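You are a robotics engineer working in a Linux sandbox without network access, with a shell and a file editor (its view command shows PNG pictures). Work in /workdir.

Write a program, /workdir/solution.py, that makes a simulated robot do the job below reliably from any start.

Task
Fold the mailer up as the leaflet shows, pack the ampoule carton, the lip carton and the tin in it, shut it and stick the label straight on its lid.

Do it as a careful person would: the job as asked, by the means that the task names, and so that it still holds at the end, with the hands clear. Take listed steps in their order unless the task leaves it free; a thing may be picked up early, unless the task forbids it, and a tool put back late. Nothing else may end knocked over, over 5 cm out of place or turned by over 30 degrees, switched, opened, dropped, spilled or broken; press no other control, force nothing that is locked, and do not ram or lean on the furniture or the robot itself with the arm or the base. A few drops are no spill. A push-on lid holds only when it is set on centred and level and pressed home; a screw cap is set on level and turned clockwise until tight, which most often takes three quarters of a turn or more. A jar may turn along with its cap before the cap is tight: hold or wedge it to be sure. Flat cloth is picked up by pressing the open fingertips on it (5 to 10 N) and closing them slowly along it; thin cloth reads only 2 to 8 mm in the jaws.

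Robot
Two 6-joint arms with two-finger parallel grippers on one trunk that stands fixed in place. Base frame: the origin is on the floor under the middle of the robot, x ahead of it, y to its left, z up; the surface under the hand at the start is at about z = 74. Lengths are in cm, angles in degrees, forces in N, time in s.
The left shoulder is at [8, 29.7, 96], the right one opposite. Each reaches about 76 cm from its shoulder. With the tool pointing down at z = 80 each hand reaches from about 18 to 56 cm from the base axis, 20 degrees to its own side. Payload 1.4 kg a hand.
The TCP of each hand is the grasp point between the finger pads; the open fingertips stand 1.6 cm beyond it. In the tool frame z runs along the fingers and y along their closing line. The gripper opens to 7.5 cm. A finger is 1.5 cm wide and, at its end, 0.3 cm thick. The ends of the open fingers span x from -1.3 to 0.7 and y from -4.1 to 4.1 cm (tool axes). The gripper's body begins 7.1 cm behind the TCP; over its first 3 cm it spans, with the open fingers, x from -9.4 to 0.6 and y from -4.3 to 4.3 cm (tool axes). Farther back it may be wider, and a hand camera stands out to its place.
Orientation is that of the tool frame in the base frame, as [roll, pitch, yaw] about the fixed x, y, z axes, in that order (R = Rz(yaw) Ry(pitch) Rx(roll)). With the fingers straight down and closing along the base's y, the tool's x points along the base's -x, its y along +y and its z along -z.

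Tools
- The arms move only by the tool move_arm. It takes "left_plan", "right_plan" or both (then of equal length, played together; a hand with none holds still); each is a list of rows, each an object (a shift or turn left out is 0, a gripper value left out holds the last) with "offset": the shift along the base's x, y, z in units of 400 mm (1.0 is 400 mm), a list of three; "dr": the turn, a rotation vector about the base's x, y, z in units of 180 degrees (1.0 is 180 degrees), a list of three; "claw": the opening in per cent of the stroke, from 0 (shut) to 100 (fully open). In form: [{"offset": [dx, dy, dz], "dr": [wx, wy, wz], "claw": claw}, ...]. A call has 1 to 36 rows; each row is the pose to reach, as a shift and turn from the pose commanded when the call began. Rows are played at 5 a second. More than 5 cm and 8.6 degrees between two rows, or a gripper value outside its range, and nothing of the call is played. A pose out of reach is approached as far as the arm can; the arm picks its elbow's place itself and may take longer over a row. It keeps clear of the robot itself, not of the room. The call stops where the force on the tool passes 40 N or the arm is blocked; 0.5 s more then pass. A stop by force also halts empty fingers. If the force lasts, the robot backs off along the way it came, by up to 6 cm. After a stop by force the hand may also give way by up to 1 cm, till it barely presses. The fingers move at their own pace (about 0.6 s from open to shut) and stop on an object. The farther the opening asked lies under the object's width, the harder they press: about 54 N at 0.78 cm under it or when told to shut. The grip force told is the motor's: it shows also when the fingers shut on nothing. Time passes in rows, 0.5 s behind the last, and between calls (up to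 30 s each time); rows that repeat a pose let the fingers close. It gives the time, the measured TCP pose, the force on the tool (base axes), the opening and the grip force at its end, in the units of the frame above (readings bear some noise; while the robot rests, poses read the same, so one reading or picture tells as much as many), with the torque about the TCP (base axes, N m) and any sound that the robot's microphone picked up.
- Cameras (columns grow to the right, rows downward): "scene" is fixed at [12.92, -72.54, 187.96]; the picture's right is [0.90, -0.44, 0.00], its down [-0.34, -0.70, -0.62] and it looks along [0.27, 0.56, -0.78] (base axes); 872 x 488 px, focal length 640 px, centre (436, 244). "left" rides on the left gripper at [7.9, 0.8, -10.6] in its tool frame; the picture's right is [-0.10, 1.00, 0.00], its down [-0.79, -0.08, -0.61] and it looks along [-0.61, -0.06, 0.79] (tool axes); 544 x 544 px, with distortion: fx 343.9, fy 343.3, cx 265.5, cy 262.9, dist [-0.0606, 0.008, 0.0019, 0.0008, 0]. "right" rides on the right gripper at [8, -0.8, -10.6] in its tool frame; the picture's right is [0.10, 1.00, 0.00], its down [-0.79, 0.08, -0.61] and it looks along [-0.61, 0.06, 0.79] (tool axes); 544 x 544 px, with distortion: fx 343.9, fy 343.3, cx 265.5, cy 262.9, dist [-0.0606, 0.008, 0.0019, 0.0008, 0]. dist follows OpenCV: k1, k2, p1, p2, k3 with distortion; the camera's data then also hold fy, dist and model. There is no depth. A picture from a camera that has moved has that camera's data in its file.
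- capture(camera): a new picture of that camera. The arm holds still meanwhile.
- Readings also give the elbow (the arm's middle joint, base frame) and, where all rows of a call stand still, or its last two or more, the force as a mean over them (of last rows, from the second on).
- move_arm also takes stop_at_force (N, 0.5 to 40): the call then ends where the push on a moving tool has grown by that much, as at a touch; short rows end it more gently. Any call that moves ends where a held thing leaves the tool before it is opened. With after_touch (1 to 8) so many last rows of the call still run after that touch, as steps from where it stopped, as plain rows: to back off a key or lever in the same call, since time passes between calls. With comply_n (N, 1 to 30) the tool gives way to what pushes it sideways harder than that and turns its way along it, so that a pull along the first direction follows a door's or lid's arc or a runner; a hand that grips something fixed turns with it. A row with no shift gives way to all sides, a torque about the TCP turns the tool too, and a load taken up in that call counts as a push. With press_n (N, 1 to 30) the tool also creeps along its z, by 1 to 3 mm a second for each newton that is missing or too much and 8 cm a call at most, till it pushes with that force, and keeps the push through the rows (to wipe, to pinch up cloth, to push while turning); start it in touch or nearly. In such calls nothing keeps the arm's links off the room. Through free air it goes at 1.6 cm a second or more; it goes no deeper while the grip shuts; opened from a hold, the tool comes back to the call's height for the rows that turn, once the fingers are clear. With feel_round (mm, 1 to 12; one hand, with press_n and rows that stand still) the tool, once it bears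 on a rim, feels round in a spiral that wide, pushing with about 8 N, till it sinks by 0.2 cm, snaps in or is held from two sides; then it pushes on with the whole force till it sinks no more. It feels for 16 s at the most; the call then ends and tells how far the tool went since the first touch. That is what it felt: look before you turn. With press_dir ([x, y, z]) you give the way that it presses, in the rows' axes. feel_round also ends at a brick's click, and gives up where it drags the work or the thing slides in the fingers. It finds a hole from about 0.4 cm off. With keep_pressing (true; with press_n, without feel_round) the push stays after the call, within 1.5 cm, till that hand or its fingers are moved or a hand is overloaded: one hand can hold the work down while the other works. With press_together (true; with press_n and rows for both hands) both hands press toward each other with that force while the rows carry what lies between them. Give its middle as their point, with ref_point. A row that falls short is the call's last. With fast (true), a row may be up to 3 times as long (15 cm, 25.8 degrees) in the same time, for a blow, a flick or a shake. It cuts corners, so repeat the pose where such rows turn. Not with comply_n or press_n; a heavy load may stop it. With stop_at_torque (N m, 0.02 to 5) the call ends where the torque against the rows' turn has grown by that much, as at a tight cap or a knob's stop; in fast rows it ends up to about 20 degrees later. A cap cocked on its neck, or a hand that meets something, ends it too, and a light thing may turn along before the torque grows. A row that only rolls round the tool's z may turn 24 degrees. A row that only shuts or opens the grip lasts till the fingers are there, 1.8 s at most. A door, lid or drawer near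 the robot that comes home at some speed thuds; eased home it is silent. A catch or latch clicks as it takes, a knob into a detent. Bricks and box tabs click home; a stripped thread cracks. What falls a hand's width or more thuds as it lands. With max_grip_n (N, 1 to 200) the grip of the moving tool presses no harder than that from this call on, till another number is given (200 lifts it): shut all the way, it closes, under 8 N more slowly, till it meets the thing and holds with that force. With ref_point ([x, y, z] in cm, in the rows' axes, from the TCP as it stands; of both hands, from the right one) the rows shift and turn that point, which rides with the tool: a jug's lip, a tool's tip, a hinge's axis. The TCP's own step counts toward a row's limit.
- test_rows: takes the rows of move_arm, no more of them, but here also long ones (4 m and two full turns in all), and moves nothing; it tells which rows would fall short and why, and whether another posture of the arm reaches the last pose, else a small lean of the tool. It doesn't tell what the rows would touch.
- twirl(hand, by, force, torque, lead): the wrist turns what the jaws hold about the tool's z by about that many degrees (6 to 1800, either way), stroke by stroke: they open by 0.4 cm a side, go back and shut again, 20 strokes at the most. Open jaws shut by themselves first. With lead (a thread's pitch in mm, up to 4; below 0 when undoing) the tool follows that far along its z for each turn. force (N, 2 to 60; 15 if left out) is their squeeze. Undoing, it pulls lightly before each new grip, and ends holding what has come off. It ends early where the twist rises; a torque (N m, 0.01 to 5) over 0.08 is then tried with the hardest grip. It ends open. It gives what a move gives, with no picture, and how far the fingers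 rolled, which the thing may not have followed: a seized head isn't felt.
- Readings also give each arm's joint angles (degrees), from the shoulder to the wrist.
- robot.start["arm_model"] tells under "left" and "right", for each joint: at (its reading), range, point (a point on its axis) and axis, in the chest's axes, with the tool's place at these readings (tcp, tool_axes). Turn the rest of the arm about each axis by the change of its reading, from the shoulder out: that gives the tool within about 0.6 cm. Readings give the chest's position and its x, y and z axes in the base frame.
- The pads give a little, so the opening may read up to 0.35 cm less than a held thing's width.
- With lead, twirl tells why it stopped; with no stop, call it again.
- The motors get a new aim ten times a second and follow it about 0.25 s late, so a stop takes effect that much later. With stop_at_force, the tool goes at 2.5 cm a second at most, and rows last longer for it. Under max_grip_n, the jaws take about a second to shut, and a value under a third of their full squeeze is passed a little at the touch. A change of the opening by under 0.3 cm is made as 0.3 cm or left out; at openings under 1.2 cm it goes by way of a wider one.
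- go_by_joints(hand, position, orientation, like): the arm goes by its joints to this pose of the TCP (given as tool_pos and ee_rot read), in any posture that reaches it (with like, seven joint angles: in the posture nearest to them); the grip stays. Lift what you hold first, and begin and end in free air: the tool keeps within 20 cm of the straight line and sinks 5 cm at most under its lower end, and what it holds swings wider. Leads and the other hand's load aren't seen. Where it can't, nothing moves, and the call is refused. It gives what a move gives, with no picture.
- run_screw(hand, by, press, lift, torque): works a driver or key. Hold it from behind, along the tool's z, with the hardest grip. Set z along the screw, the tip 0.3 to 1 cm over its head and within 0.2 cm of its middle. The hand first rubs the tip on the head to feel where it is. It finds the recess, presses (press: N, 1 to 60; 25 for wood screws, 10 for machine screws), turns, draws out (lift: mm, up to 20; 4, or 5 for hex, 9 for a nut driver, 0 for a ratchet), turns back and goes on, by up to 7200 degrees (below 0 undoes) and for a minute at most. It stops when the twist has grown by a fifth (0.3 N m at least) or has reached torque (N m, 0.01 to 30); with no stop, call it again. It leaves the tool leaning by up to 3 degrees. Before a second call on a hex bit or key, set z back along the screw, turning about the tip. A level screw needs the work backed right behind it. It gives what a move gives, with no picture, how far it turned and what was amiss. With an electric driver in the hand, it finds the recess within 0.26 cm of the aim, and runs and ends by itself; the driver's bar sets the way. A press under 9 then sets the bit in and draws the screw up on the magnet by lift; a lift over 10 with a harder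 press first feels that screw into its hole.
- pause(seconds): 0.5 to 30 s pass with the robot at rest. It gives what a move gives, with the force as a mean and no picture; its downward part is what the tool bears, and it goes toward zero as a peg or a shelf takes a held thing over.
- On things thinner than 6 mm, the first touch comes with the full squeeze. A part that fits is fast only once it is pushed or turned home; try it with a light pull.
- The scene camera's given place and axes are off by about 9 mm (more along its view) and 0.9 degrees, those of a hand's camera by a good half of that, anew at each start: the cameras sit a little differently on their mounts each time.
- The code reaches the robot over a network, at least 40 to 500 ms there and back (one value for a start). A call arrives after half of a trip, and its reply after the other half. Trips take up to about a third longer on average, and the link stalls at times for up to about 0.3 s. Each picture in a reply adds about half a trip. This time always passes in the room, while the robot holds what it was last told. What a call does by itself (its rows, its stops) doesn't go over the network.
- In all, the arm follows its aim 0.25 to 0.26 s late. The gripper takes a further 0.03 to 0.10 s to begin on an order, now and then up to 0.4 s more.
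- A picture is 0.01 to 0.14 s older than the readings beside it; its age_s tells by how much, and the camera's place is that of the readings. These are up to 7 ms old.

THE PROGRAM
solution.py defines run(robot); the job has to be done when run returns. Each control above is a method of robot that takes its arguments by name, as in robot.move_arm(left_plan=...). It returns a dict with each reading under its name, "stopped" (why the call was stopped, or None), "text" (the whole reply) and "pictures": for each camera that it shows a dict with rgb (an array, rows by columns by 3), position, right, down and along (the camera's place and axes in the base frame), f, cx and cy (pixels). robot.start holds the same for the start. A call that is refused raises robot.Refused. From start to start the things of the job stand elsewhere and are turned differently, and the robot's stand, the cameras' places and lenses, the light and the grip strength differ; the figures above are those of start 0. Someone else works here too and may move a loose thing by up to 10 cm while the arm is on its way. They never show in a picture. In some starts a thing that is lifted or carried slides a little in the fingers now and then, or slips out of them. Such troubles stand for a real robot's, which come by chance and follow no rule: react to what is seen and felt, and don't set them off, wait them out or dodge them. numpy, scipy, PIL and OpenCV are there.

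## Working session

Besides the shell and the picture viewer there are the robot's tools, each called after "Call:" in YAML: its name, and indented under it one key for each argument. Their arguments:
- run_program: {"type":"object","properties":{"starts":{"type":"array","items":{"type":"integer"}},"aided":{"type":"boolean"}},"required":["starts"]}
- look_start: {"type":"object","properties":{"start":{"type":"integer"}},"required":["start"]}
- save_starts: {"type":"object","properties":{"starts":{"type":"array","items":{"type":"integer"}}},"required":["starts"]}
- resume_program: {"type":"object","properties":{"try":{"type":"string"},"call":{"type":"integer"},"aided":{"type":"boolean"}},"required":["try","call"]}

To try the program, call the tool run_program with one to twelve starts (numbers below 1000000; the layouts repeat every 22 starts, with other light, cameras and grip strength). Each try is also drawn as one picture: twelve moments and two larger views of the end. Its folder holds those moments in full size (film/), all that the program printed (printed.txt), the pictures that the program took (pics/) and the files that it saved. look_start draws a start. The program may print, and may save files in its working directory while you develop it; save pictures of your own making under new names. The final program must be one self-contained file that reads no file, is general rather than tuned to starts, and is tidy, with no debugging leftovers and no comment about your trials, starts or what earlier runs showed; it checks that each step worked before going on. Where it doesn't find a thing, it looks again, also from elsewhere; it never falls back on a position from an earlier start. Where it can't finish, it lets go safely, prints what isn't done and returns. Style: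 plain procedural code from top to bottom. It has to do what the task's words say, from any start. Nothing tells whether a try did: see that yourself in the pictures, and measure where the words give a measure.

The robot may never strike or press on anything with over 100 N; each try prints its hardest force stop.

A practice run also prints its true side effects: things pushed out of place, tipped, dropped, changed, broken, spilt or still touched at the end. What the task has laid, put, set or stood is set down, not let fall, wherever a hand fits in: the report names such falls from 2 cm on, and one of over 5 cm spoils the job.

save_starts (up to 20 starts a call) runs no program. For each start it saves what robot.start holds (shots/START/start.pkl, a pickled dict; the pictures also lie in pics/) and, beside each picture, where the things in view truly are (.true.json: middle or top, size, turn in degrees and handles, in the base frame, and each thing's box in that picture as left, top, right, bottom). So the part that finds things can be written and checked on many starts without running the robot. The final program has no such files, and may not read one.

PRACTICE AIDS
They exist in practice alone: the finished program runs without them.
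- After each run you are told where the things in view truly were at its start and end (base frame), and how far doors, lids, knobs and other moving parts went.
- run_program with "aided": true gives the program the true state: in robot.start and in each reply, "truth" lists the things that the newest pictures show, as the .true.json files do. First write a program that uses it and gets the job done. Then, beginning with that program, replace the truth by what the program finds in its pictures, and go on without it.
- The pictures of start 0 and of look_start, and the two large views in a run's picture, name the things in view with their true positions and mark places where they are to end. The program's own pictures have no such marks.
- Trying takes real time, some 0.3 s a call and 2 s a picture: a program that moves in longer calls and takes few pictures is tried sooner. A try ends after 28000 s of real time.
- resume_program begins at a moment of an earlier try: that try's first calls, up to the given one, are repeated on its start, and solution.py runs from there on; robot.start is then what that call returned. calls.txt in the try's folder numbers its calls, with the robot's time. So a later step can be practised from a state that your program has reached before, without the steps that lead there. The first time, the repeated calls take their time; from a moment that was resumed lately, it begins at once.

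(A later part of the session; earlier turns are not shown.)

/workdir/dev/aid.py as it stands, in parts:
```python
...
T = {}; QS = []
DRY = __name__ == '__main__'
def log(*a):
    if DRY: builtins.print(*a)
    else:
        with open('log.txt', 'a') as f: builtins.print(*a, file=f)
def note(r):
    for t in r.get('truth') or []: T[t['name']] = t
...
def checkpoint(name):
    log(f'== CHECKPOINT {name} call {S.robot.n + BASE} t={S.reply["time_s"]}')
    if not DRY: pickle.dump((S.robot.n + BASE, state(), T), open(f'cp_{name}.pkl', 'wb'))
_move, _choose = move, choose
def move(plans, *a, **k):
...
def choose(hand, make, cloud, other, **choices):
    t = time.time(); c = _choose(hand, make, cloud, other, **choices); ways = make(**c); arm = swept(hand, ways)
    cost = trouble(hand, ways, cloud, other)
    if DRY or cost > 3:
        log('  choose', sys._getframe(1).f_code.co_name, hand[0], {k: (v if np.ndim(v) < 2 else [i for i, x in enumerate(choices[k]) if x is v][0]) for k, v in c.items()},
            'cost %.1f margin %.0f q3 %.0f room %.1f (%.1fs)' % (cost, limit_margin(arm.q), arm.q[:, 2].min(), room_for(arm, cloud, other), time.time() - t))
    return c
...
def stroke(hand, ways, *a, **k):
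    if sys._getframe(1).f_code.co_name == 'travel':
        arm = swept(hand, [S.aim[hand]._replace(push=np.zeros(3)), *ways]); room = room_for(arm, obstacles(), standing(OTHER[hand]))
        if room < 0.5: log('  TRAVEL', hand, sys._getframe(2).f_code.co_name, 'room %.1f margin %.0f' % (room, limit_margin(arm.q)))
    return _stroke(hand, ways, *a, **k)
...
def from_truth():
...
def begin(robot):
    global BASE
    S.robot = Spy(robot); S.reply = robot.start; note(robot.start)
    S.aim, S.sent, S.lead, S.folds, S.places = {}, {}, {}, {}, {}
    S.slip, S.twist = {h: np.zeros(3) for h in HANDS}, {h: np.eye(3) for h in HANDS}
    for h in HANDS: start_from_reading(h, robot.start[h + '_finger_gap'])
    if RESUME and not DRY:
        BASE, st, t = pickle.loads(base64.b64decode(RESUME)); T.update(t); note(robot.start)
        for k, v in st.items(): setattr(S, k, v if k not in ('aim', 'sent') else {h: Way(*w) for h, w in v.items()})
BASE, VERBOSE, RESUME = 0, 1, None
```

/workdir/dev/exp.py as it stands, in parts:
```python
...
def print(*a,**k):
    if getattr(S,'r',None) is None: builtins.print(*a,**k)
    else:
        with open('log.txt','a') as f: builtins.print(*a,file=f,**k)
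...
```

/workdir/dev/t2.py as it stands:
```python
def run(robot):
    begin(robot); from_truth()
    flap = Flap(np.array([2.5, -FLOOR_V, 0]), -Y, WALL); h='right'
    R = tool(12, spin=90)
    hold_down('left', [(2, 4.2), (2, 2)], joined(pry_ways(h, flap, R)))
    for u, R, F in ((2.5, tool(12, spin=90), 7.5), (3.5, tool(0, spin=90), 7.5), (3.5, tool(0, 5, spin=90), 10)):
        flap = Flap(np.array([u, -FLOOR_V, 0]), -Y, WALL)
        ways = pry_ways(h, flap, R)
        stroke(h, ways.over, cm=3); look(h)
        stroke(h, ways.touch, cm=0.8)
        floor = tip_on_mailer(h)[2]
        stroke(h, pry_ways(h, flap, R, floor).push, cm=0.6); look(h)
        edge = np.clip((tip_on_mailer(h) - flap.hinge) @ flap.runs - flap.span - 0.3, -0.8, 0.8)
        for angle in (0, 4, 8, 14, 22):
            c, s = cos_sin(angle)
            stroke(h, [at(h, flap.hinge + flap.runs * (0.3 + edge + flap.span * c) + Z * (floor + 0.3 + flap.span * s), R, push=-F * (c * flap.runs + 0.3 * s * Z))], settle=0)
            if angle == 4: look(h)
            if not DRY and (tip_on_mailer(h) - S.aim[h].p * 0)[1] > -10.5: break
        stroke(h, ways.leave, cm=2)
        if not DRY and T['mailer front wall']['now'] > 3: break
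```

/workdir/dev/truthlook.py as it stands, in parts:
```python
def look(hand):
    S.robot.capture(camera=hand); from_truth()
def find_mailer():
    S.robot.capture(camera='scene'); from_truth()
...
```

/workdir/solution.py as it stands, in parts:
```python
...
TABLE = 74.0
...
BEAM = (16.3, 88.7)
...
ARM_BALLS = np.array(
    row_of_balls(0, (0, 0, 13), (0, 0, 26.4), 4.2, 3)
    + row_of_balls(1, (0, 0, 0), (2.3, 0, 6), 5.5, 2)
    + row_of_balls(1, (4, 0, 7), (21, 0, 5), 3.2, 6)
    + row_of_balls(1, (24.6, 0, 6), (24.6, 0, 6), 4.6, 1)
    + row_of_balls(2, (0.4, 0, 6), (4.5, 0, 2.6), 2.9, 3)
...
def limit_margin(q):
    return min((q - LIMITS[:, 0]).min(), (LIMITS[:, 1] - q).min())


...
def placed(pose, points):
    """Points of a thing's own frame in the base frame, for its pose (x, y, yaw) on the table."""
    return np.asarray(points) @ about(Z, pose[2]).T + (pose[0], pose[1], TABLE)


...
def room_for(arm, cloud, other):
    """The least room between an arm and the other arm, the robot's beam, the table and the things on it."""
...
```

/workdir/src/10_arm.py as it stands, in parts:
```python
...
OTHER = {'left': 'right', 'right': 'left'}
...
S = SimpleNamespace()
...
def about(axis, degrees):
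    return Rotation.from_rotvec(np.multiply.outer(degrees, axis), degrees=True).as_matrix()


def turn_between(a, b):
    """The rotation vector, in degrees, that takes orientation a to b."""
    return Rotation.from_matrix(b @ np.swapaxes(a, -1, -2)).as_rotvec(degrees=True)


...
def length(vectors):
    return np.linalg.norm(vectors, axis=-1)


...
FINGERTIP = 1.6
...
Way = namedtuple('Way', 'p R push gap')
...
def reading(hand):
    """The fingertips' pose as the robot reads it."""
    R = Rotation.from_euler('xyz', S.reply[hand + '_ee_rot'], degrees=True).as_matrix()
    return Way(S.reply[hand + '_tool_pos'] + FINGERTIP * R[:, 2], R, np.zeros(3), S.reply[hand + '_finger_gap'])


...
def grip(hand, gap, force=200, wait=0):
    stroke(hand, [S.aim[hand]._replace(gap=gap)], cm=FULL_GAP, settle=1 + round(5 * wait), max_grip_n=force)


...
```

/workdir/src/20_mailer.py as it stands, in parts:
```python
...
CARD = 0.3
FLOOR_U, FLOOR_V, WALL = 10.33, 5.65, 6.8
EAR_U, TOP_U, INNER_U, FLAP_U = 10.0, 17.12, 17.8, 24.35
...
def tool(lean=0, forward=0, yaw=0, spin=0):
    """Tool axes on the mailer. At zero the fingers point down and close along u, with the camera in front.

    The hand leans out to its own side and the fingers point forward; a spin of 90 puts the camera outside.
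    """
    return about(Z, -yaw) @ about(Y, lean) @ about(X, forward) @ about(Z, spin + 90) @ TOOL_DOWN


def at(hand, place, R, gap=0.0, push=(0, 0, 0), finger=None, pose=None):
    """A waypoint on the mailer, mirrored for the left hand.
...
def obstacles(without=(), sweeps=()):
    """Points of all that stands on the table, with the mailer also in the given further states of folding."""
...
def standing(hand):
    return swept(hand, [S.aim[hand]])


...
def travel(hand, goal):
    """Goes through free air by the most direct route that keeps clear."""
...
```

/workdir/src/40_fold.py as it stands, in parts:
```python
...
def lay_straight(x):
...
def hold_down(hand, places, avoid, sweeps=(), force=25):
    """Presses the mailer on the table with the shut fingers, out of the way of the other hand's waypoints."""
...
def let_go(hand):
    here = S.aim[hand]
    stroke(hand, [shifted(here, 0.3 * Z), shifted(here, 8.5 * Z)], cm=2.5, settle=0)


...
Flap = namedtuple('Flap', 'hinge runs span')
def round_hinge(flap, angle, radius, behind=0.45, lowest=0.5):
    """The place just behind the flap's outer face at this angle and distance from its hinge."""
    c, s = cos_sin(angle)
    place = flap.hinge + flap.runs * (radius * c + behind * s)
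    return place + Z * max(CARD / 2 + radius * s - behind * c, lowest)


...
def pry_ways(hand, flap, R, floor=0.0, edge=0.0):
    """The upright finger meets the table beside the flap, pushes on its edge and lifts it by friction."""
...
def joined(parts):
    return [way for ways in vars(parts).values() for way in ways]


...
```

View /workdir/v/a.png

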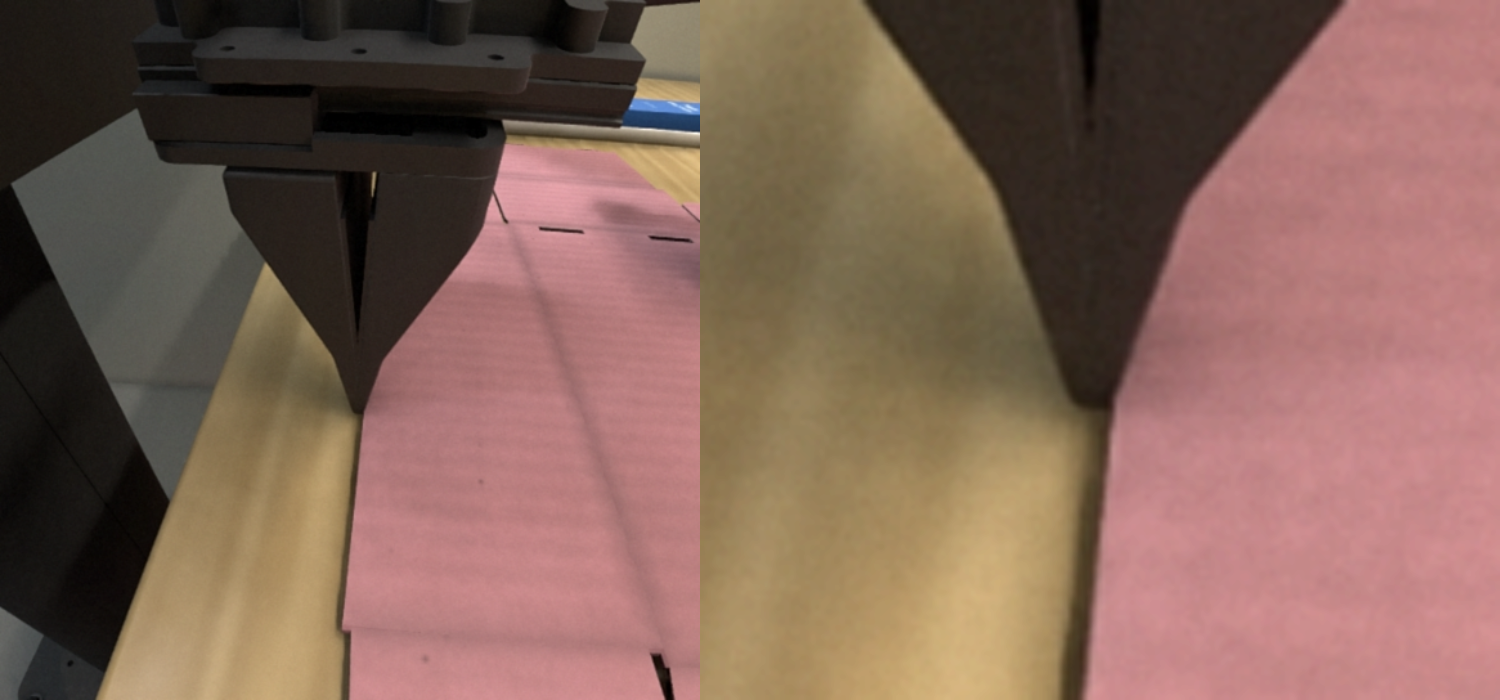

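```bash
cd /workdir && python3 - <<'E'
s=open('dev/t2.py').read()
s=s.replace("hold_down('left', [(2, 4.2), (2, 2)], joined(pry_ways(h, flap, R)))","hold_down('left', [(2, 2), (2, 3)], joined(pry_ways(h, flap, R)), force=18)\n    stroke('left', [S.aim['left']._replace(push=S.aim['left'].push - 4 * X)])")
s=s.replace("settle=0)\n","settle=0)\n            log('   left F', S.reply['left_ft_force'], T.get('mailer front wall', {}).get('now'))\n").replace("            if angle == 4: look(h)\n","").replace("cm=0.6); look(h)","cm=0.6)")
open('dev/t2.py','w').write(s)
E
dev/mk dev/t2.py -r runs/024_start1/cp_straight.pkl -d 1 | grep -v left
```

```text
--- start 1
  choose hold_down l {'place': (2, 2), 'lean': 35, 'forward': 10, 'yaw': -20} cost 0.0 margin 37 q3 64 room 1.9 (0.1s)
dry ok 51.4 s 36 calls 4 looks
```

Call:
resume_program:
  try: "runs/024_start1"
  call: 12
  aided: true

```text
start 1: the program ran to its end; ended at 61 s after 29 calls; force stops 0; side effects: gift is still touched; picture: runs/026_start1/film.png
truly, at the start (base frame, cm): mailer middle [40.7, -3.7, 74.1], turned -99.0 degrees; ampoule carton middle [54.5, 28.5, 75.2], turned -88.0 degrees; mailer inside top [41.1, -3.8, 74.3], turned -99.0 degrees; lip carton middle [36.5, 28.5, 75.2], turned -88.0 degrees; tin middle [43.8, 28.5, 75.2], turned -90.0 degrees; label middle [47.0, -42.6, 81.5], turned -90.0 degrees; label feeder middle [51.3, -42.6, 77.7], turned -90.0 degrees; mailer right inner wall middle [37.5, -24.7, 74.1], turned to 0.0 degrees (shut 90.0, open 0.0); mailer right wall top middle [38.1, -21.0, 74.1], turned to 0.0 degrees (shut 90.0, open 0.0); goods tray middle [47.0, 28.5, 74.6], turned -90.0 degrees; mailer right outer wall middle [38.7, -17.3,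 74.1], turned to -0.0 degrees (shut 90.0, open 0.0); mailer right front ear middle [30.0, -14.8, 74.1], turned to -0.0 degrees (shut 90.0, open 0.0); mailer right back ear middle [47.6, -17.4, 74.1], turned to 0.0 degrees (shut 90.0, open 0.0); mailer left inner wall middle [43.9, 17.2, 74.1], turned to 0.0 degrees (shut 90.0, open 0.0); mailer left front ear middle [33.8, 10.0, 74.1], turned to -0.0 degrees (shut 90.0, open 0.0); mailer left wall top middle [43.4, 13.6, 74.1], turned to 0.0 degrees (shut 90.0, open 0.0)
truly, at the end (base frame, cm): mailer middle [40.5, -6.2, 74.1], turned -90.0 degrees; ampoule carton middle [54.5, 28.5, 75.2], turned -88.0 degrees; mailer inside top [40.9, -6.2, 74.3], turned -90.0 degrees; lip carton middle [36.5, 28.5, 75.2], turned -88.0 degrees; tin middle [43.8, 28.5, 75.2], turned -90.0 degrees; label middle [47.0, -42.6, 81.5], turned -90.0 degrees; mailer back wall middle [49.6, -6.3, 74.1], turned to 0.0 degrees (shut 90.0, open 0.0); mailer front wall middle [31.5, -6.2, 74.2], turned to 0.2 degrees (shut 90.0, open 0.0); mailer left outer wall middle [40.6, 7.5, 74.2], turned to 0.5 degrees (shut 90.0, open 0.0); mailer right front ear middle [31.6, -18.7, 74.2], turned to 0.1 degrees (shut 90.0, open 0.0); mailer left back ear middle [49.5, 6.2, 74.2], turned to 0.3 degrees (shut 90.0, open 0.0); mailer left front ear middle [31.7, 6.3, 74.2], turned to 0.0 degrees (shut 90.0, open 0.0); mailer left wall top middle [40.6, 11.2, 74.2], turned to 0.1 degrees (shut 90.0, open 0.0); mailer lid middle [58.5, -6.3, 74.2], turned to 0.0 degrees (shut 90.0, open 0.0); mailer right outer wall middle [40.5, -20.0, 74.2], turned to 0.3 degrees (shut 90.0, open 0.0); mailer right back ear middle [49.4, -18.8, 74.2], turned to 0.3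 degrees (shut 90.0, open 0.0)
truly, parts that move: mailer right inner wall turns from 90 (shut) to 0 (open) degrees: 0 at the start, 0 to 0 on the way, -0 at the end; mailer right wall top turns from 90 (shut) to 0 (open) degrees: 0 at the start, 0 to 0 on the way, -0 at the end; mailer right outer wall turns from 90 (shut) to 0 (open) degrees: -0 at the start, -0 to 0.3 on the way, 0.3 at the end; mailer right front ear turns from 90 (shut) to 0 (open) degrees: -0 at the start, -0 to 0.1 on the way, 0.1 at the end; mailer right back ear turns from 90 (shut) to 0 (open) degrees: 0 at the start, 0 to 0.3 on the way, 0.3 at the end; mailer left inner wall turns from 90 (shut) to 0 (open) degrees: 0 at the start, -0.1 to 0 on the way, -0.1 at the end; mailer left front ear turns from 90 (shut) to 0 (open) degrees: -0 at the start, -0 to -0 on the way, 0 at the end; mailer left wall top turns from 90 (shut) to 0 (open) degrees: 0 at the start, 0 to 0.2 on the way, 0.1 at the end
```

```bash
cd /workdir && dev/lg
```

```text
runs/026_start1
#15 cap l 40.1,-6.2,-92 t0 
#16 hold_down l tip 1.9 1.9 2.4 err -0.1 -0.1 0.0 F 1 -1 2 g0.0 | 40.1,-6.2,-92 t0 
#17 hold_down l tip 2.3 1.7 0.0 err 0.3 -0.3 -0.4 F -1 0 20 g0.0 | 40.1,-6.2,-92 t0 
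#18 run l tip 2.3 1.2 -0.1 err 0.3 -0.8 -0.6 F -1 5 19 g0.0 | 40.1,-6.2,-92 t0 
#19 run r tip 2.6 -14.1 2.9 err 0.1 -0.1 -0.1 F 0 -0 2 g0.0 | 40.1,-6.2,-92 t0 
#20 cap r 40.1,-6.2,-92 t0 
#21 run r tip 2.5 -14.2 0.2 err -0.0 -0.2 0.2 F 2 -1 13 g0.0 | 40.1,-6.2,-92 t0 
#22 run r tip 2.5 -12.6 0.3 err -0.0 0.2 0.1 F 2 -9 4 g0.0 | 40.1,-6.2,-92 t0 
#23 run r tip 2.5 -12.3 0.8 err -0.0 0.3 0.3 F 1 -5 -4 g0.0 | 40.1,-6.2,-92 t0 
   left F [3.5, 0.5, 21.1] 1.1
#24 run r tip 0.4 -7.6 2.7 err -2.1 5.0 1.7 F -3 2 -3 g0.0 | 40.1,-6.2,-92 t0 
   left F [3.7, 0.8, 19.7] 0.6
#25 run r tip 2.6 -14.8 3.8 err 0.1 -0.2 -0.2 F 1 0 2 g0.0 | 40.1,-6.2,-92 t0 
#26 run r tip 3.6 -14.3 3.0 err 0.1 -0.2 -0.0 F 0 -0 1 g0.0 | 40.1,-6.2,-92 t0 
#27 cap r 40.1,-6.2,-92 t0 
#28 run r tip 3.5 -14.3 -0.0 err -0.0 -0.3 0.1 F 1 -1 10 g0.0 | 40.1,-6.2,-92 t0 
#29 run r tip 3.0 -12.6 0.2 err -0.5 0.1 0.2 F -1 -8 6 g0.0 | 40.1,-6.2,-92 t0 
#30 run r tip 3.1 -12.5 0.3 err -0.4 0.2 0.0 F -1 -9 -4 g0.0 | 40.1,-6.2,-92 t0 
   left F [4.8, 1.0, 19.3] 0.3
#31 run r tip 3.1 -12.4 0.7 err -0.4 0.2 -0.1 F -1 -8 -4 g0.0 | 40.1,-6.2,-92 t0 fw:4
   left F [4.6, -0.3, 19.6] 3.8
#32 run r tip 2.4 -9.6 1.6 err -1.1 3.0 0.4 F -1 -1 -3 g0.0 | 40.1,-6.2,-92 t0 
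   left F [3.1, 0.7, 20.2] 0.3
#33 run r tip 3.5 -14.7 4.1 err -0.0 -0.1 -0.0 F 1 0 2 g0.0 | 40.1,-6.2,-92 t0 
#34 run r tip 3.4 -14.2 2.9 err -0.1 -0.2 -0.1 F -0 0 2 g0.0 | 40.1,-6.2,-92 t0 
#35 cap r 40.1,-6.2,-92 t0 
#36 run r tip 3.5 -14.3 0.0 err -0.0 -0.3 0.1 F -0 -1 11 g0.0 | 40.1,-6.2,-92 t0 
#37 run r tip 3.1 -12.6 0.1 err -0.4 0.2 0.1 F -1 -9 4 g0.0 | 40.1,-6.2,-92 t0 
#38 run r tip 3.4 -11.9 0.5 err -0.1 0.7 0.1 F -3 -9 -3 g0.0 | 40.5,-6.2,-90 t0 
   left F [3.8, 0.9, 19.1] 1.1
#39 run r tip 3.4 -11.9 0.8 err -0.1 0.7 0.0 F -1 -9 -4 g0.0 | 40.5,-6.2,-90 t0 fw:4
   left F [3.9, 0.8, 19.6] 4.1
#40 run r tip 1.7 -7.6 2.7 err -1.8 4.9 1.4 F -1 1 -2 g0.0 | 40.5,-6.2,-90 t0 
   left F [3.5, 0.3, 18.7] 0.2
#41 run r tip 3.6 -14.6 3.7 err 0.1 -0.0 -0.4 F 1 1 1 g0.0 | 40.5,-6.2,-90 t0 
```

```bash
cd /workdir && cat > src/45_walls.py <<'E'


# ---------------------------------------------------------------- the back wall and the double side walls

def back_wall_ways(hand, forwards):
    """The fingers take the standing back ear from above and lead it round the back wall's hinge."""
    def way(angle, gap=0.0, back_off=0.0, push=(0, 0, 0)):
        R = tool(0, np.interp(angle, (0, 90), forwards))
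        pinch = np.array([EAR_U, FLOOR_V, CARD / 2]) + about(X, angle) @ (0, 3.7, 3.6)
        return at(hand, pinch + (1.0 - back_off) * R[:, 2], R, gap, push)
    return SimpleNamespace(take=[way(0, 4.5, 7), way(0, 4.5, 3.5), way(0, 4.5)],
                           carry=[way(angle) for angle in np.linspace(0, 90, 7)], press=[way(90, push=-8 * Z)],
                           leave=[way(90, 3.5), way(90, 3.5, 7)])


def raise_back_wall(hand):
    name = hand + ' back ear'
    chosen = choose(hand, lambda forwards: joined(back_wall_ways(hand, forwards)),
                    obstacles(without=[name, 'back wall', hand + ' front ear']), None, forwards=[(15, 30), (22, 30), (28, 32), (8, 25)])
    hold_down(OTHER[hand], [(1, -1), (3, -1), (1, 1), (3, 1)], joined(back_wall_ways(hand, **chosen)),
              [{'back wall': angle} for angle in (30, 60, 75, 90)], force=18)
    look(hand)
    ways = back_wall_ways(hand, **chosen)
    stroke(hand, ways.take, cm=2)
    grip(hand, 0, force=10)
    for way in ways.carry:
        stroke(hand, [way], cm=0.8)
    look(hand)
    grip(hand, 0, force=30)
    stroke(hand, ways.press)
    let_go(OTHER[hand])


def roll_ways(hand, forward):
    """The shut fingers raise the side flap; then one holds the outer wall while the other leads the inner wall down."""
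    flap = Flap(np.array([FLOOR_U, -0.7, 0]), X, FLAP_U - FLOOR_U)

    def behind(angle, radius, lean, gap):
        R = tool(lean, forward)
        return at(hand, round_hinge(flap, angle, radius, lowest=1.0), R, gap, finger=Z)

    def astride(outer, inner):
        across = np.array(inner) - outer
        R = tool(np.degrees(np.arctan2(across[1], -across[0])), forward)
        return at(hand, ((outer[0] + inner[0]) / 2, flap.hinge[1], (outer[1] + inner[1]) / 2), R, length(across))
    return SimpleNamespace(
        enter=[behind(25, 18, 45, 0), behind(0, 16, 45, 0), behind(0, 12, 45, 0)],
        carry=[behind(20, 11.3, 50, 0), behind(40, 10.8, 58, 2.5), behind(55, 10.6, 62, 5), behind(72, 10.6, 62, 7.3),
               behind(88, 10.6, 62, 7.3), astride((10.5, 3.6), (7.2, 10.2))],
        roll=[astride((10.45, 3.6), (6.1, 8.8)), astride((10.45, 3.6), (5.7, 7.1)), astride((10.45, 3.6), (6, 5.4)),
              astride((10.45, 3.4), (7, 3.9)), astride((10.45, 2.6), (8.4, 2.6))])


def roll_side(hand):
    parts = [f'{hand} {name}' for name in ('outer wall', 'wall top', 'inner wall', 'front ear', 'back ear')]
    chosen = choose(hand, lambda forward: joined(roll_ways(hand, forward)), obstacles(without=parts), standing(OTHER[hand]),
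                    forward=(24, 28, 20, 15))
    travel(hand, roll_ways(hand, **chosen).enter[0])
    look(hand)
    ways = roll_ways(hand, **chosen)
    stroke(hand, ways.enter, cm=1.8)
    for way in ways.carry + ways.roll:
        stroke(hand, [way], max_grip_n=200)
    look(hand)
    grip(hand, 0, force=25)
    look(hand)
E
cat > dev/t3.py <<'E'
def run(robot):
    begin(robot); from_truth()
    if DRY: lay_straight(40); S.folds.update({'left back ear': 96, 'right back ear': 96})
    raise_back_wall('left'); S.folds['back wall'] = 90; checkpoint('back')
    roll_side('right'); find_mailer(); checkpoint('roll1')
E
dev/mk dev/t3.py -r runs/024_start1/cp_flat.pkl -d 1
```

```text
--- start 1
  choose drag l {'lean': 25, 'forward': 10, 'yaw': 0} cost 0.0 margin 61 q3 104 room 6.8 (0.0s)
  choose drag r {'lean': 25, 'forward': 10, 'yaw': 0} cost 0.0 margin 57 q3 109 room 6.8 (0.0s)
  choose raise_back_wall l {'forwards': (15, 30)} cost 0.0 margin 32 q3 60 room 6.8 (0.0s)
  choose hold_down r {'place': (1, -1), 'lean': 25, 'forward': 20, 'yaw': 20} cost 0.0 margin 40 q3 126 room 2.2 (0.0s)
== CHECKPOINT back call 25 t=39.4
  choose roll_side r {'forward': 28} cost 18.9 margin 25 q3 122 room -0.1 (0.0s)
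== CHECKPOINT roll1 call 43 t=63.8
dry ok 63.8 s 43 calls 8 looks
```

```bash
cd /workdir && python3 - <<'E'
s=open('dev/aid.py').read()
s=s.replace("_move, _choose = move, choose","""def why(arm, cloud, other):
    c = arm.centres[:arm.real]; d, i = cloud.query(c); d = d - arm.radii; r, b = np.unravel_index(d.argmin(), d.shape)
    loc = (cloud.data[i[r, b]] - placed(S.mailer, np.zeros(3))) @ about(Z, S.mailer[2])
    out = 'cloud %.1f ball %d row %d/%d at %s' % (d.min(), b, r, arm.real, loc.round(0))
    out += ' table %.1f' % (c[..., 2] - TABLE - arm.radii)[:, :len(ARM_BALLS)].min()
    out += ' beam %.1f' % (np.hypot(np.maximum(arm.centres[:, 5:, 0] - BEAM[0], 0), np.maximum(arm.centres[:, 5:, 2] - BEAM[1], 0)) - arm.radii[5:]).min()
    if other is not None: out += ' arm %.1f' % min((length(arm.centres[:, :, None] - o[None, None]) - arm.radii[:, None] - other.radii).min() for o in other.centres)
    return out
_move, _choose = move, choose""")
s=s.replace("""room_for(arm, cloud, other), time.time() - t))""","""room_for(arm, cloud, other), time.time() - t), why(arm, cloud, other) if room_for(arm, cloud, other) < 1 else '')""")
s=s.replace("    if DRY or cost > 3:","    if cost > 3 or (DRY and '-v' in sys.argv):")
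s=s.replace("""'room %.1f margin %.0f' % (room, limit_margin(arm.q)))""","""'room %.1f margin %.0f' % (room, limit_margin(arm.q)), why(arm, obstacles(), standing(OTHER[hand])))""")
open('dev/aid.py','w').write(s)
s=open('dev/mk').read()
s=s.replace("['python3','solution.py',k]","['python3','solution.py',k]+(['-v'] if '-v' in a else [])").replace("and ' cap ' not in l)); print(r.stderr[-900:])","and ' cap ' not in l and 'CHECKP' not in l)+r.stderr[-600:])")
open('dev/mk','w').write(s)
E
dev/mk dev/t3.py -r runs/024_start1/cp_flat.pkl -d 1
```

```text
--- start 1
  choose roll_side r {'forward': 28} cost 18.9 margin 25 q3 122 room -0.1 (0.0s) cloud -0.1 ball 22 row 2/20 at [38.  3.  8.] table 4.0 beam 7.2 arm 6.3
dry ok 63.8 s 43 calls 8 looks
```

Call:
resume_program:
  try: "runs/024_start1"
  call: 121
  aided: true

```text
start 1: the program ran to its end; ended at 271 s after 37 calls; force stops 0; side effects: gift left back ear is still touched; gift right roll is still touched; picture: runs/027_start1/film.png
truly, at the start (base frame, cm): mailer middle [40.7, -3.7, 74.1], turned -99.0 degrees; ampoule carton middle [54.5, 28.5, 75.2], turned -88.0 degrees; mailer inside top [41.1, -3.8, 74.3], turned -99.0 degrees; lip carton middle [36.5, 28.5, 75.2], turned -88.0 degrees; tin middle [43.8, 28.5, 75.2], turned -90.0 degrees; label middle [47.0, -42.6, 81.5], turned -90.0 degrees; label feeder middle [51.3, -42.6, 77.7], turned -90.0 degrees; mailer right inner wall middle [37.5, -24.7, 74.1], turned to 0.0 degrees (shut 90.0, open 0.0); mailer right wall top middle [38.1, -21.0, 74.1], turned to 0.0 degrees (shut 90.0, open 0.0); goods tray middle [47.0, 28.5, 74.6], turned -90.0 degrees; mailer right outer wall middle [38.7, -17.3, 74.1], turned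 to -0.0 degrees (shut 90.0, open 0.0); mailer right front ear middle [30.0, -14.8, 74.1], turned to -0.0 degrees (shut 90.0, open 0.0); mailer right back ear middle [47.6, -17.4, 74.1], turned to 0.0 degrees (shut 90.0, open 0.0); mailer left inner wall middle [43.9, 17.2, 74.1], turned to 0.0 degrees (shut 90.0, open 0.0); mailer left front ear middle [33.8, 10.0, 74.1], turned to -0.0 degrees (shut 90.0, open 0.0); mailer left wall top middle [43.4, 13.6, 74.1], turned to 0.0 degrees (shut 90.0, open 0.0)
truly, at the end (base frame, cm): mailer middle [37.8, -6.0, 74.1], turned -88.0 degrees; ampoule carton middle [54.5, 28.5, 75.2], turned -88.0 degrees; mailer inside top [38.2, -6.0, 74.3], turned -88.0 degrees; lip carton middle [36.5, 28.5, 75.2], turned -88.0 degrees; tin middle [43.8, 28.5, 75.2], turned -90.0 degrees; label middle [38.3, -41.4, 74.0], turned 126.0 degrees; mailer right outer wall middle [38.2, -15.2, 77.4], turned to 108.1 degrees (shut 90.0, open 0.0); mailer left back ear middle [45.3, 4.4, 77.6], turned to 88.6 degrees (shut 90.0, open 0.0); mailer right wall top middle [38.2, -14.0, 80.9], turned to 7.4 degrees (shut 90.0, open 0.0); mailer right inner wall middle [38.1, -11.7, 83.8], turned to 15.3 degrees (shut 90.0, open 0.0); mailer left lid wing middle [54.6, 6.4, 78.1], turned to 0.1 degrees (shut 90.0, open 0.0); mailer left outer wall middle [37.3, 7.8, 74.2], turned to 0.6 degrees (shut 90.0, open 0.0); mailer right front ear middle [29.4, -18.8, 74.2], turned to 0.2 degrees (shut 90.0, open 0.0); mailer back wall middle [46.7, -5.6, 75.3], turned to 19.2 degrees (shut 90.0, open 0.0); mailer left wall top middle [37.1, 11.5, 74.3], turned to 6.0 degrees (shut 90.0, open 0.0); mailer left inner wall middle [37.0, 14.9, 75.4], turned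 to 13.6 degrees (shut 90.0, open 0.0)
truly, parts that move: mailer right inner wall turns from 90 (shut) to 0 (open) degrees: 0 at the start, -0.1 to 38.7 on the way, 15.3 at the end; mailer right wall top turns from 90 (shut) to 0 (open) degrees: 0 at the start, -0.1 to 23.6 on the way, 7.4 at the end; mailer right outer wall turns from 90 (shut) to 0 (open) degrees: -0 at the start, -0 to 135.6 on the way, 108.1 at the end; mailer right front ear turns from 90 (shut) to 0 (open) degrees: -0 at the start, -0 to 0.2 on the way, 0.2 at the end; mailer right back ear turns from 90 (shut) to 0 (open) degrees: 0 at the start, 0 to 172 on the way, 109 at the end; mailer left inner wall turns from 90 (shut) to 0 (open) degrees: 0 at the start, 0 to 35.5 on the way, 13.6 at the end; mailer left front ear turns from 90 (shut) to 0 (open) degrees: -0 at the start, -0 to -0 on the way, 0 at the end; mailer left wall top turns from 90 (shut) to 0 (open) degrees: 0 at the start, 0 to 21.7 on the way, 6 at the end
```

```bash
cd /workdir && dev/lg
```

```text
runs/027_start1
#124 cap r 40.3,-6.3,-92 t0 lbe:96 liw:14 lwT:6 rbe:96
#125 hold_down r tip 1.0 -1.2 2.2 err -0.0 -0.2 -0.2 F 1 1 3 g0.0 | 40.3,-6.3,-92 t0 lbe:96 liw:14 lwT:6 rbe:96 rwT:7
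#126 hold_down r tip 1.4 -1.8 0.2 err 0.4 -0.8 -0.3 F 1 -2 24 g0.0 | 40.4,-6.2,-92 t0 lbe:96 liw:14 lwT:6 rbe:96 rwT:7
#127 cap l 40.4,-6.2,-92 t0 lbe:96 liw:14 lwT:6 rbe:96 rwT:7
#128 raise_back_wall l tip 10.1 9.6 2.8 err 0.1 0.0 -0.0 F 2 -5 1 g4.48 | 40.4,-6.2,-92 t0 lbe:96 liw:14 lwT:6 rbe:96
#129 raise_back_wall l tip 9.9 9.8 2.8 err -0.1 0.2 0.0 F 3 -5 1 g0.28 | 40.4,-6.2,-92 t0 lbe:89 liw:14 lwT:6 rbe:96
#130 raise_back_wall l tip 9.9 9.8 2.8 err -0.1 0.2 0.0 F 1 -4 0 g0.28 | 40.4,-6.2,-92 t0 lbe:89 liw:14 lwT:6 rbe:96
#131 raise_back_wall l tip 9.7 9.5 3.2 err -0.3 0.9 -0.4 F -4 8 -3 g0.28 | 40.4,-6.2,-92 t0 bw:4 lbe:88 liw:14 lwT:6 rbe:96
#132 raise_back_wall l tip 9.8 9.0 3.5 err -0.2 1.6 -0.7 F -1 5 -6 g0.28 | 40.3,-6.2,-91 t0 bw:8 lbe:88 liw:14 lwT:6 rbe:96
#133 raise_back_wall l tip 10.2 8.0 3.7 err 0.2 1.9 -0.7 F -4 10 -6 g0.28 | 39.9,-5.9,-89 t0 bw:11 lbe:89 liw:14 lwT:6 rbe:96
#134 raise_back_wall l tip 10.5 7.2 3.9 err 0.5 2.4 -0.3 F -0 9 -6 g0.28 | 39.6,-5.8,-87 t0 bw:15 lbe:90 liw:14 lwT:6 rbe:96
#135 raise_back_wall l tip 10.6 6.6 4.1 err 0.6 3.0 0.3 F -1 11 -5 g0.28 | 39.5,-5.8,-86 t0 bw:18 lbe:89 liw:14 lwT:6 rbe:96
#136 raise_back_wall l tip 10.6 6.2 4.3 err 0.6 3.7 1.3 F -2 11 -3 g0.28 | 39.5,-5.7,-86 t0 bw:23 lbe:89 liw:14 lwT:6 rbe:96
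#137 cap l 39.5,-5.7,-86 t0 bw:23 lbe:89 liw:14 lwT:6 rbe:96
#138 raise_back_wall l tip 9.3 8.1 4.3 err 0.2 3.7 1.3 F -1 11 -2 g0.22 | 39.5,-5.7,-86 t0 bw:23 lbe:89 liw:14 lwT:6 rbe:96
#139 raise_back_wall l tip 9.5 7.9 4.0 err 0.3 3.4 1.0 F -2 9 8 g0.22 | 39.5,-5.7,-86 t0 bw:23 lbe:89 liw:14 lwT:6 rbe:96
== CHECKPOINT back call 140 t=246.8
  choose roll_side r {'forward': 28} cost 41.8 margin 24 q3 117 room -0.8 (0.0s) cloud -0.8 ball 22 row 2/20 at [37.  2.  8.] table 4.0 beam 7.4 arm 6.4
#142 cap r 38.5,-5.9,-87 t0 bw:22 lbe:89 liw:14 lwT:6 riw:16 rwT:7
#143 roll_side r tip 22.8 -0.4 1.2 err 0.5 0.3 0.2 F 4 2 -3 g0.0 | 38.3,-6.0,-87 t0 bw:21 lbe:89 liw:14 lwT:6 riw:20 rwT:10
#144 roll_side r tip 21.3 -0.6 3.6 err 0.2 0.1 -0.0 F 3 2 -3 g0.0 | 38.2,-5.9,-88 t0 bw:21 lbe:89 liw:14 lwT:6 riw:25 row:6 rwT:14
#145 roll_side r tip 19.8 -0.7 5.5 err 0.3 0.0 -0.2 F 3 1 -1 g2.44 | 38.2,-5.9,-88 t1 bw:21 lbe:90 liw:14 lwT:6 riw:31 row:19 rwT:19
#146 roll_side r tip 18.4 -0.5 6.3 err 0.4 0.2 -0.0 F 2 1 0 g5.0 | 38.1,-5.9,-88 t1 bw:21 lbe:90 low:2 lwT:6 rbe:96 riw:30 row:34 rwT:19
#147 roll_side r tip 15.9 -0.4 7.1 err 0.2 0.3 0.2 F 3 2 -2 g7.28 | 38.1,-5.9,-88 t1 bw:20 lbe:89 lwT:6 rbe:96 riw:30 row:53 rwT:18
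#148 roll_side r tip 12.9 -0.5 7.8 err 0.0 0.2 0.3 F 3 2 -2 g7.28 | 38.0,-5.9,-88 t0 bw:20 lbe:89 lwT:6 rbe:96 riw:28 row:71 rwT:17
#149 roll_side r tip 8.8 -0.8 7.1 err -0.1 -0.1 0.2 F 1 3 1 g7.28 | 38.0,-5.9,-88 t0 bw:20 lbe:89 lwT:6 rbe:96 riw:26 row:94 rwT:16
#150 roll_side r tip 8.0 -0.8 6.8 err -0.3 -0.1 0.6 F 2 -0 -2 g6.8 | 38.0,-5.9,-88 t0 bw:20 lbe:89 lwT:6 rbe:105 riw:27 row:104 rwT:16
#151 roll_side r tip 7.4 -0.2 6.4 err -0.7 0.5 1.1 F 1 -0 -0 g5.92 | 38.0,-5.9,-88 t0 bw:20 lbe:89 lwT:6 rbe:116 riw:27 row:114 rwT:16
#152 roll_side r tip 7.0 0.2 5.9 err -1.2 0.9 1.4 F 0 -0 -0 g4.86 | 38.0,-5.9,-88 t0 bw:20 lbe:89 lwT:6 rbe:134 riw:22 row:127 rwT:14
#153 roll_side r tip 6.8 0.4 5.4 err -2.0 1.1 1.7 F 2 -5 8 g3.48 | 38.0,-5.9,-88 t0 bw:20 lbe:89 lwT:6 rbe:144 riw:17 row:136 rwT:13
#154 roll_side r tip 9.3 0.3 3.2 err -0.1 1.0 0.6 F 2 -2 3 g1.98 | 37.9,-6.0,-88 t0 bw:19 lbe:89 lwT:6 rbe:135 riw:16 row:128 rwT:8
#155 cap r 37.9,-6.0,-88 t0 bw:19 lbe:89 liw:14 lwT:6 rbe:135 riw:16 row:128 rwT:8
#156 roll_side r tip 9.4 0.7 2.9 err 0.1 0.7 0.3 F 1 -1 2 g0.0 | 37.8,-6.0,-88 t0 bw:19 lbe:89 liw:14 lwT:6 rbe:109 riw:15 row:108 rwT:7
#157 cap r 37.8,-6.0,-88 t0 bw:19 lbe:89 liw:14 lwT:6 rbe:109 riw:15 row:108 rwT:7
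#158 cap s 37.8,-6.0,-88 t0 bw:19 lbe:89 liw:14 lwT:6 riw:15 row:108 rwT:7
== CHECKPOINT roll1 call 158 t=270.2
```

```bash
cd /workdir
cat > dev/t4.py <<'E'
def run(robot):
    begin(robot); from_truth()
    if DRY: lay_straight(40); S.folds.update({'left back ear': 96, 'right back ear': 96})
    hand='left'
    def way(angle, gap=0.0, back_off=0.0, push=(0, 0, 0)):
        R = tool(0, 6 + angle)
        pinch = np.array([EAR_U, FLOOR_V, CARD / 2]) + about(X, angle) @ (0, 3.2, 3.6)
        return at(hand, pinch + (1.0 - back_off) * R[:, 2], R, gap, push)
    path=[way(0,4.5,7),way(0,4.5),way(25),way(50)]
    hold_down('right', [(1, 1), (3, 1)], path, force=22)
    look(hand)
    stroke(hand, path[:2], cm=2)
    grip(hand, 0, force=20)
    for a in (4, 8, 14, 22, 32, 42, 50):
        stroke(hand, [way(a)], cm=0.8)
        log('    cmd', a, 'M', np.array(S.reply['left_moment']) @ about(Z, S.mailer[2]), 'rot err', turn_between(S.aim[hand].R, reading(hand).R) @ about(Z, S.mailer[2]), 'grip', S.reply['left_grasp_force'])
    look(hand)
    for a in (40, 30, 22):
        stroke(hand, [way(a)], cm=0.8)
        log('    cmd', a, 'M', np.array(S.reply['left_moment']) @ about(Z, S.mailer[2]), 'rot err', turn_between(S.aim[hand].R, reading(hand).R) @ about(Z, S.mailer[2]))
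    grip(hand, 3)
    stroke(hand, [way(20, 3, 6)]); look(hand); let_go('right'); find_mailer()
E
dev/mk dev/t4.py -r runs/024_start1/cp_flat.pkl -d 1 | grep -v cmd
```

```text
--- start 1
dry ok 43.4 s 30 calls 6 looks
```

Call:
resume_program:
  try: "runs/024_start1"
  call: 121
  aided: true

```text
start 1: the program crashed; ended at 221 s after 1 calls; force stops 0; side effects: none; picture: runs/028_start1/film.png
truly, at the start (base frame, cm): mailer middle [40.7, -3.7, 74.1], turned -99.0 degrees; ampoule carton middle [54.5, 28.5, 75.2], turned -88.0 degrees; mailer inside top [41.1, -3.8, 74.3], turned -99.0 degrees; lip carton middle [36.5, 28.5, 75.2], turned -88.0 degrees; tin middle [43.8, 28.5, 75.2], turned -90.0 degrees; label middle [47.0, -42.6, 81.5], turned -90.0 degrees; label feeder middle [51.3, -42.6, 77.7], turned -90.0 degrees; mailer right inner wall middle [37.5, -24.7, 74.1], turned to 0.0 degrees (shut 90.0, open 0.0); mailer right wall top middle [38.1, -21.0, 74.1], turned to 0.0 degrees (shut 90.0, open 0.0); goods tray middle [47.0, 28.5, 74.6], turned -90.0 degrees; mailer right outer wall middle [38.7, -17.3, 74.1], turned to -0.0 degrees (shut 90.0, open 0.0); mailer right front ear middle [30.0, -14.8, 74.1], turned to -0.0 degrees (shut 90.0, open 0.0); mailer right back ear middle [47.6, -17.4, 74.1], turned to 0.0 degrees (shut 90.0, open 0.0); mailer left inner wall middle [43.9, 17.2, 74.1], turned to 0.0 degrees (shut 90.0, open 0.0); mailer left front ear middle [33.8, 10.0, 74.1], turned to -0.0 degrees (shut 90.0, open 0.0); mailer left wall top middle [43.4, 13.6, 74.1], turned to 0.0 degrees (shut 90.0, open 0.0)
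truly, at the end (base frame, cm): mailer middle [40.3, -6.3, 74.1], turned -92.0 degrees; ampoule carton middle [54.5, 28.5, 75.2], turned -88.0 degrees; mailer inside top [40.7, -6.3, 74.3], turned -92.0 degrees; lip carton middle [36.5, 28.5, 75.2], turned -88.0 degrees; tin middle [43.8, 28.5, 75.2], turned -90.0 degrees; label middle [47.0, -42.6, 81.5], turned -90.0 degrees; mailer left back ear middle [49.5, 3.2, 76.7], turned to 96.0 degrees (shut 90.0, open 0.0); mailer left wall top middle [40.8, 11.2, 74.2], turned to 6.0 degrees (shut 90.0, open 0.0); mailer left inner wall middle [40.9, 14.7, 75.4], turned to 13.7 degrees (shut 90.0, open 0.0); mailer left outer wall middle [40.7, 7.5, 74.2], turned to 0.3 degrees (shut 90.0, open 0.0); mailer back wall middle [49.4, -6.6, 74.2], turned to 0.0 degrees (shut 90.0, open 0.0); mailer right back ear middle [48.9, -16.3, 76.7], turned to 96.0 degrees (shut 90.0, open 0.0); mailer left lid wing middle [58.6, 4.9, 74.2], turned to 0.1 degrees (shut 90.0, open 0.0); mailer front wall middle [31.3, -6.0, 74.2], turned to 0.8 degrees (shut 90.0, open 0.0); mailer right outer wall middle [39.9, -20.0, 74.2], turned to 0.2 degrees (shut 90.0, open 0.0); mailer right front ear middle [31.0, -18.5, 74.2], turned to 0.1 degrees (shut 90.0, open 0.0)
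truly, parts that move: mailer right inner wall turns from 90 (shut) to 0 (open) degrees: 0 at the start, 0 to 0 on the way, 0 at the end; mailer right wall top turns from 90 (shut) to 0 (open) degrees: 0 at the start, 0 to 7.2 on the way, 7.2 at the end; mailer right outer wall turns from 90 (shut) to 0 (open) degrees: -0 at the start, -0 to 0.2 on the way, 0.2 at the end; mailer right front ear turns from 90 (shut) to 0 (open) degrees: -0 at the start, -0 to 0.1 on the way, 0.1 at the end; mailer right back ear turns from 90 (shut) to 0 (open) degrees: 0 at the start, 0 to 96 on the way, 96 at the end; mailer left inner wall turns from 90 (shut) to 0 (open) degrees: 0 at the start, 0 to 13.7 on the way, 13.7 at the end; mailer left front ear turns from 90 (shut) to 0 (open) degrees: -0 at the start, -0 to -0 on the way, -0 at the end; mailer left wall top turns from 90 (shut) to 0 (open) degrees: 0 at the start, 0 to 6 on the way, 6 at the end
Traceback (most recent call last):
  File "solution.py", line 902, in run
    hold_down('right', [(1, 1), (3, 1)], path, force=22)
    ~~~~~~~~~^^^^^^^^^^^^^^^^^^^^^^^^^^^^^^^^^^^^^^^^^^^
  File "solution.py", line 567, in hold_down
    arrive({hand: make(**chosen)[0], OTHER[hand]: avoid[0]})
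    ~~~~~~^^^^^^^^^^^^^^^^^^^^^^^^^^^^^^^^^^^^^^^^^^^^^^^^^^
  File "solution.py", line 544, in arrive
    travel(hand, goals[hand])
    ~~~~~~^^^^^^^^^^^^^^^^^^^
  File "solution.py", line 460, in travel
    stroke(hand, best, cm=4, degrees=8)
    ~~~~~~^^^^^^^^^^^^^^^^^^^^^^^^^^^^^
  File "solution.py", line 851, in stroke
    return _stroke(hand, ways, *a, **k)
  File "solution.py", line 233, in stroke
    if not move({hand: ways}, cm, **options):
           ~~~~^^^^^^^^^^^^^^^^^^^^^^^^^^^^^
  File "solution.py", line 825, in move
    ok = _move(plans, *a, **k)
  File "solution.py", line 217, in move
    rows = filled({hand: commands(hand, ways) for hand, ways in dense.items()}, 4.6, 8.3)
                         ~~~~~~~~^^^^^^^^^^^^
  File "solution.py", line 198, in commands
    raise Failed(f'the {hand} hand cannot reach a place')
<run_path>.Failed: the left hand cannot reach a place
```

```bash
cd /workdir && dev/lg
```

```text
runs/028_start1
  File "solution.py", line 825, in move
    ok = _move(plans, *a, **k)
  File "solution.py", line 217, in move
    rows = filled({hand: commands(hand, ways) for hand, ways in dense.items()}, 4.6, 8.3)
                         ~~~~~~~~^^^^^^^^^^^^
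  File "solution.py", line 198, in commands
    raise Failed(f'the {hand} hand cannot reach a place')
<run_path>.Failed: the left hand cannot reach a placegrep: runs/028_start1/log.txt: No such file or directory
```

```bash
cd /workdir && python3 - <<'E'
s=open('dev/aid.py').read()
s=s.replace("""    if RESUME and not DRY:
        BASE, st, t = pickle.loads(base64.b64decode(RESUME)); T.update(t); note(robot.start)
        for k, v in st.items(): setattr(S, k, v if k not in ('aim', 'sent') else {h: Way(*w) for h, w in v.items()})""",
"""    if RESUME:
        BASE, st, t = pickle.loads(base64.b64decode(RESUME)); T.update(t)
        for k, v in st.items(): setattr(S, k, v if k not in ('aim', 'sent') else {h: Way(*w) for h, w in v.items()})
        if not DRY: note(robot.start)
        else:
            for h, w in S.sent.items(): robot.s.update({h + '_tool_pos': w.p - FINGERTIP * w.R[:, 2], h + '_ee_rot': Rotation.from_matrix(w.R).as_euler('xyz', degrees=True)})""")
open('dev/aid.py','w').write(s)
s=open('dev/t4.py').read()
s=s.replace("    if DRY: lay_straight(40); S.folds.update({'left back ear': 96, 'right back ear': 96})\n","").replace("hand='left'","hand='right'").replace("'right', [","'left', [").replace("let_go('right')","let_go('left')").replace("left_","right_").replace("6 + angle","3 + angle")
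open('dev/t4.py','w').write(s)
E
dev/mk dev/t4.py -r runs/024_start1/cp_flat.pkl -d 1 | grep -v cmd
```

```text
--- start 1
dry ok 30.4 s 24 calls 5 looks
```

Call:
resume_program:
  try: "runs/024_start1"
  call: 121
  aided: true

```text
start 1: the program ran to its end; ended at 250 s after 24 calls; force stops 0; side effects: none; picture: runs/029_start1/film.png
truly, at the start (base frame, cm): mailer middle [40.7, -3.7, 74.1], turned -99.0 degrees; ampoule carton middle [54.5, 28.5, 75.2], turned -88.0 degrees; mailer inside top [41.1, -3.8, 74.3], turned -99.0 degrees; lip carton middle [36.5, 28.5, 75.2], turned -88.0 degrees; tin middle [43.8, 28.5, 75.2], turned -90.0 degrees; label middle [47.0, -42.6, 81.5], turned -90.0 degrees; label feeder middle [51.3, -42.6, 77.7], turned -90.0 degrees; mailer right inner wall middle [37.5, -24.7, 74.1], turned to 0.0 degrees (shut 90.0, open 0.0); mailer right wall top middle [38.1, -21.0, 74.1], turned to 0.0 degrees (shut 90.0, open 0.0); goods tray middle [47.0, 28.5, 74.6], turned -90.0 degrees; mailer right outer wall middle [38.7, -17.3, 74.1], turned to -0.0 degrees (shut 90.0, open 0.0); mailer right front ear middle [30.0, -14.8, 74.1], turned to -0.0 degrees (shut 90.0, open 0.0); mailer right back ear middle [47.6, -17.4, 74.1], turned to 0.0 degrees (shut 90.0, open 0.0); mailer left inner wall middle [43.9, 17.2, 74.1], turned to 0.0 degrees (shut 90.0, open 0.0); mailer left front ear middle [33.8, 10.0, 74.1], turned to -0.0 degrees (shut 90.0, open 0.0); mailer left wall top middle [43.4, 13.6, 74.1], turned to 0.0 degrees (shut 90.0, open 0.0)
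truly, at the end (base frame, cm): mailer middle [40.3, -6.5, 75.9], turned -94.0 degrees; ampoule carton middle [54.5, 28.5, 75.2], turned -88.0 degrees; mailer inside top [40.8, -6.5, 75.9], turned -94.0 degrees; lip carton middle [36.5, 28.5, 75.2], turned -88.0 degrees; tin middle [43.8, 28.5, 75.2], turned -90.0 degrees; label middle [47.0, -42.6, 81.5], turned -90.0 degrees; mailer right back ear middle [48.3, -17.0, 76.7], turned to 90.0 degrees (shut 90.0, open 0.0); mailer front wall middle [31.8, -5.9, 78.7], turned to 0.8 degrees (shut 90.0, open 0.0); mailer right outer wall middle [39.5, -20.2, 75.9], turned to 0.1 degrees (shut 90.0, open 0.0); mailer right wall top middle [39.2, -23.9, 76.0], turned to 7.2 degrees (shut 90.0, open 0.0); mailer back wall middle [49.1, -7.0, 74.2], turned to 17.8 degrees (shut 90.0, open 0.0); mailer right inner wall middle [39.4, -27.3, 77.3], turned to 15.7 degrees (shut 90.0, open 0.0); mailer left back ear middle [49.6, 2.7, 76.7], turned to 95.9 degrees (shut 90.0, open 0.0); mailer left outer wall middle [41.2, 7.2, 75.9], turned to 0.4 degrees (shut 90.0, open 0.0); mailer right front ear middle [31.1, -18.4, 78.7], turned to 0.1 degrees (shut 90.0, open 0.0); mailer left front ear middle [32.7, 6.6, 78.7], turned to 0.0 degrees (shut 90.0, open 0.0)
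truly, parts that move: mailer right inner wall turns from 90 (shut) to 0 (open) degrees: 0 at the start, 0 to 15.7 on the way, 15.7 at the end; mailer right wall top turns from 90 (shut) to 0 (open) degrees: 0 at the start, 0 to 7.2 on the way, 7.2 at the end; mailer right outer wall turns from 90 (shut) to 0 (open) degrees: -0 at the start, -0 to 0.2 on the way, 0.1 at the end; mailer right front ear turns from 90 (shut) to 0 (open) degrees: -0 at the start, -0 to 0.1 on the way, 0.1 at the end; mailer right back ear turns from 90 (shut) to 0 (open) degrees: 0 at the start, 0 to 96 on the way, 90 at the end; mailer left inner wall turns from 90 (shut) to 0 (open) degrees: 0 at the start, 0 to 13.7 on the way, 13.7 at the end; mailer left front ear turns from 90 (shut) to 0 (open) degrees: -0 at the start, -0 to -0 on the way, 0 at the end; mailer left wall top turns from 90 (shut) to 0 (open) degrees: 0 at the start, 0 to 6 on the way, 6 at the end
```

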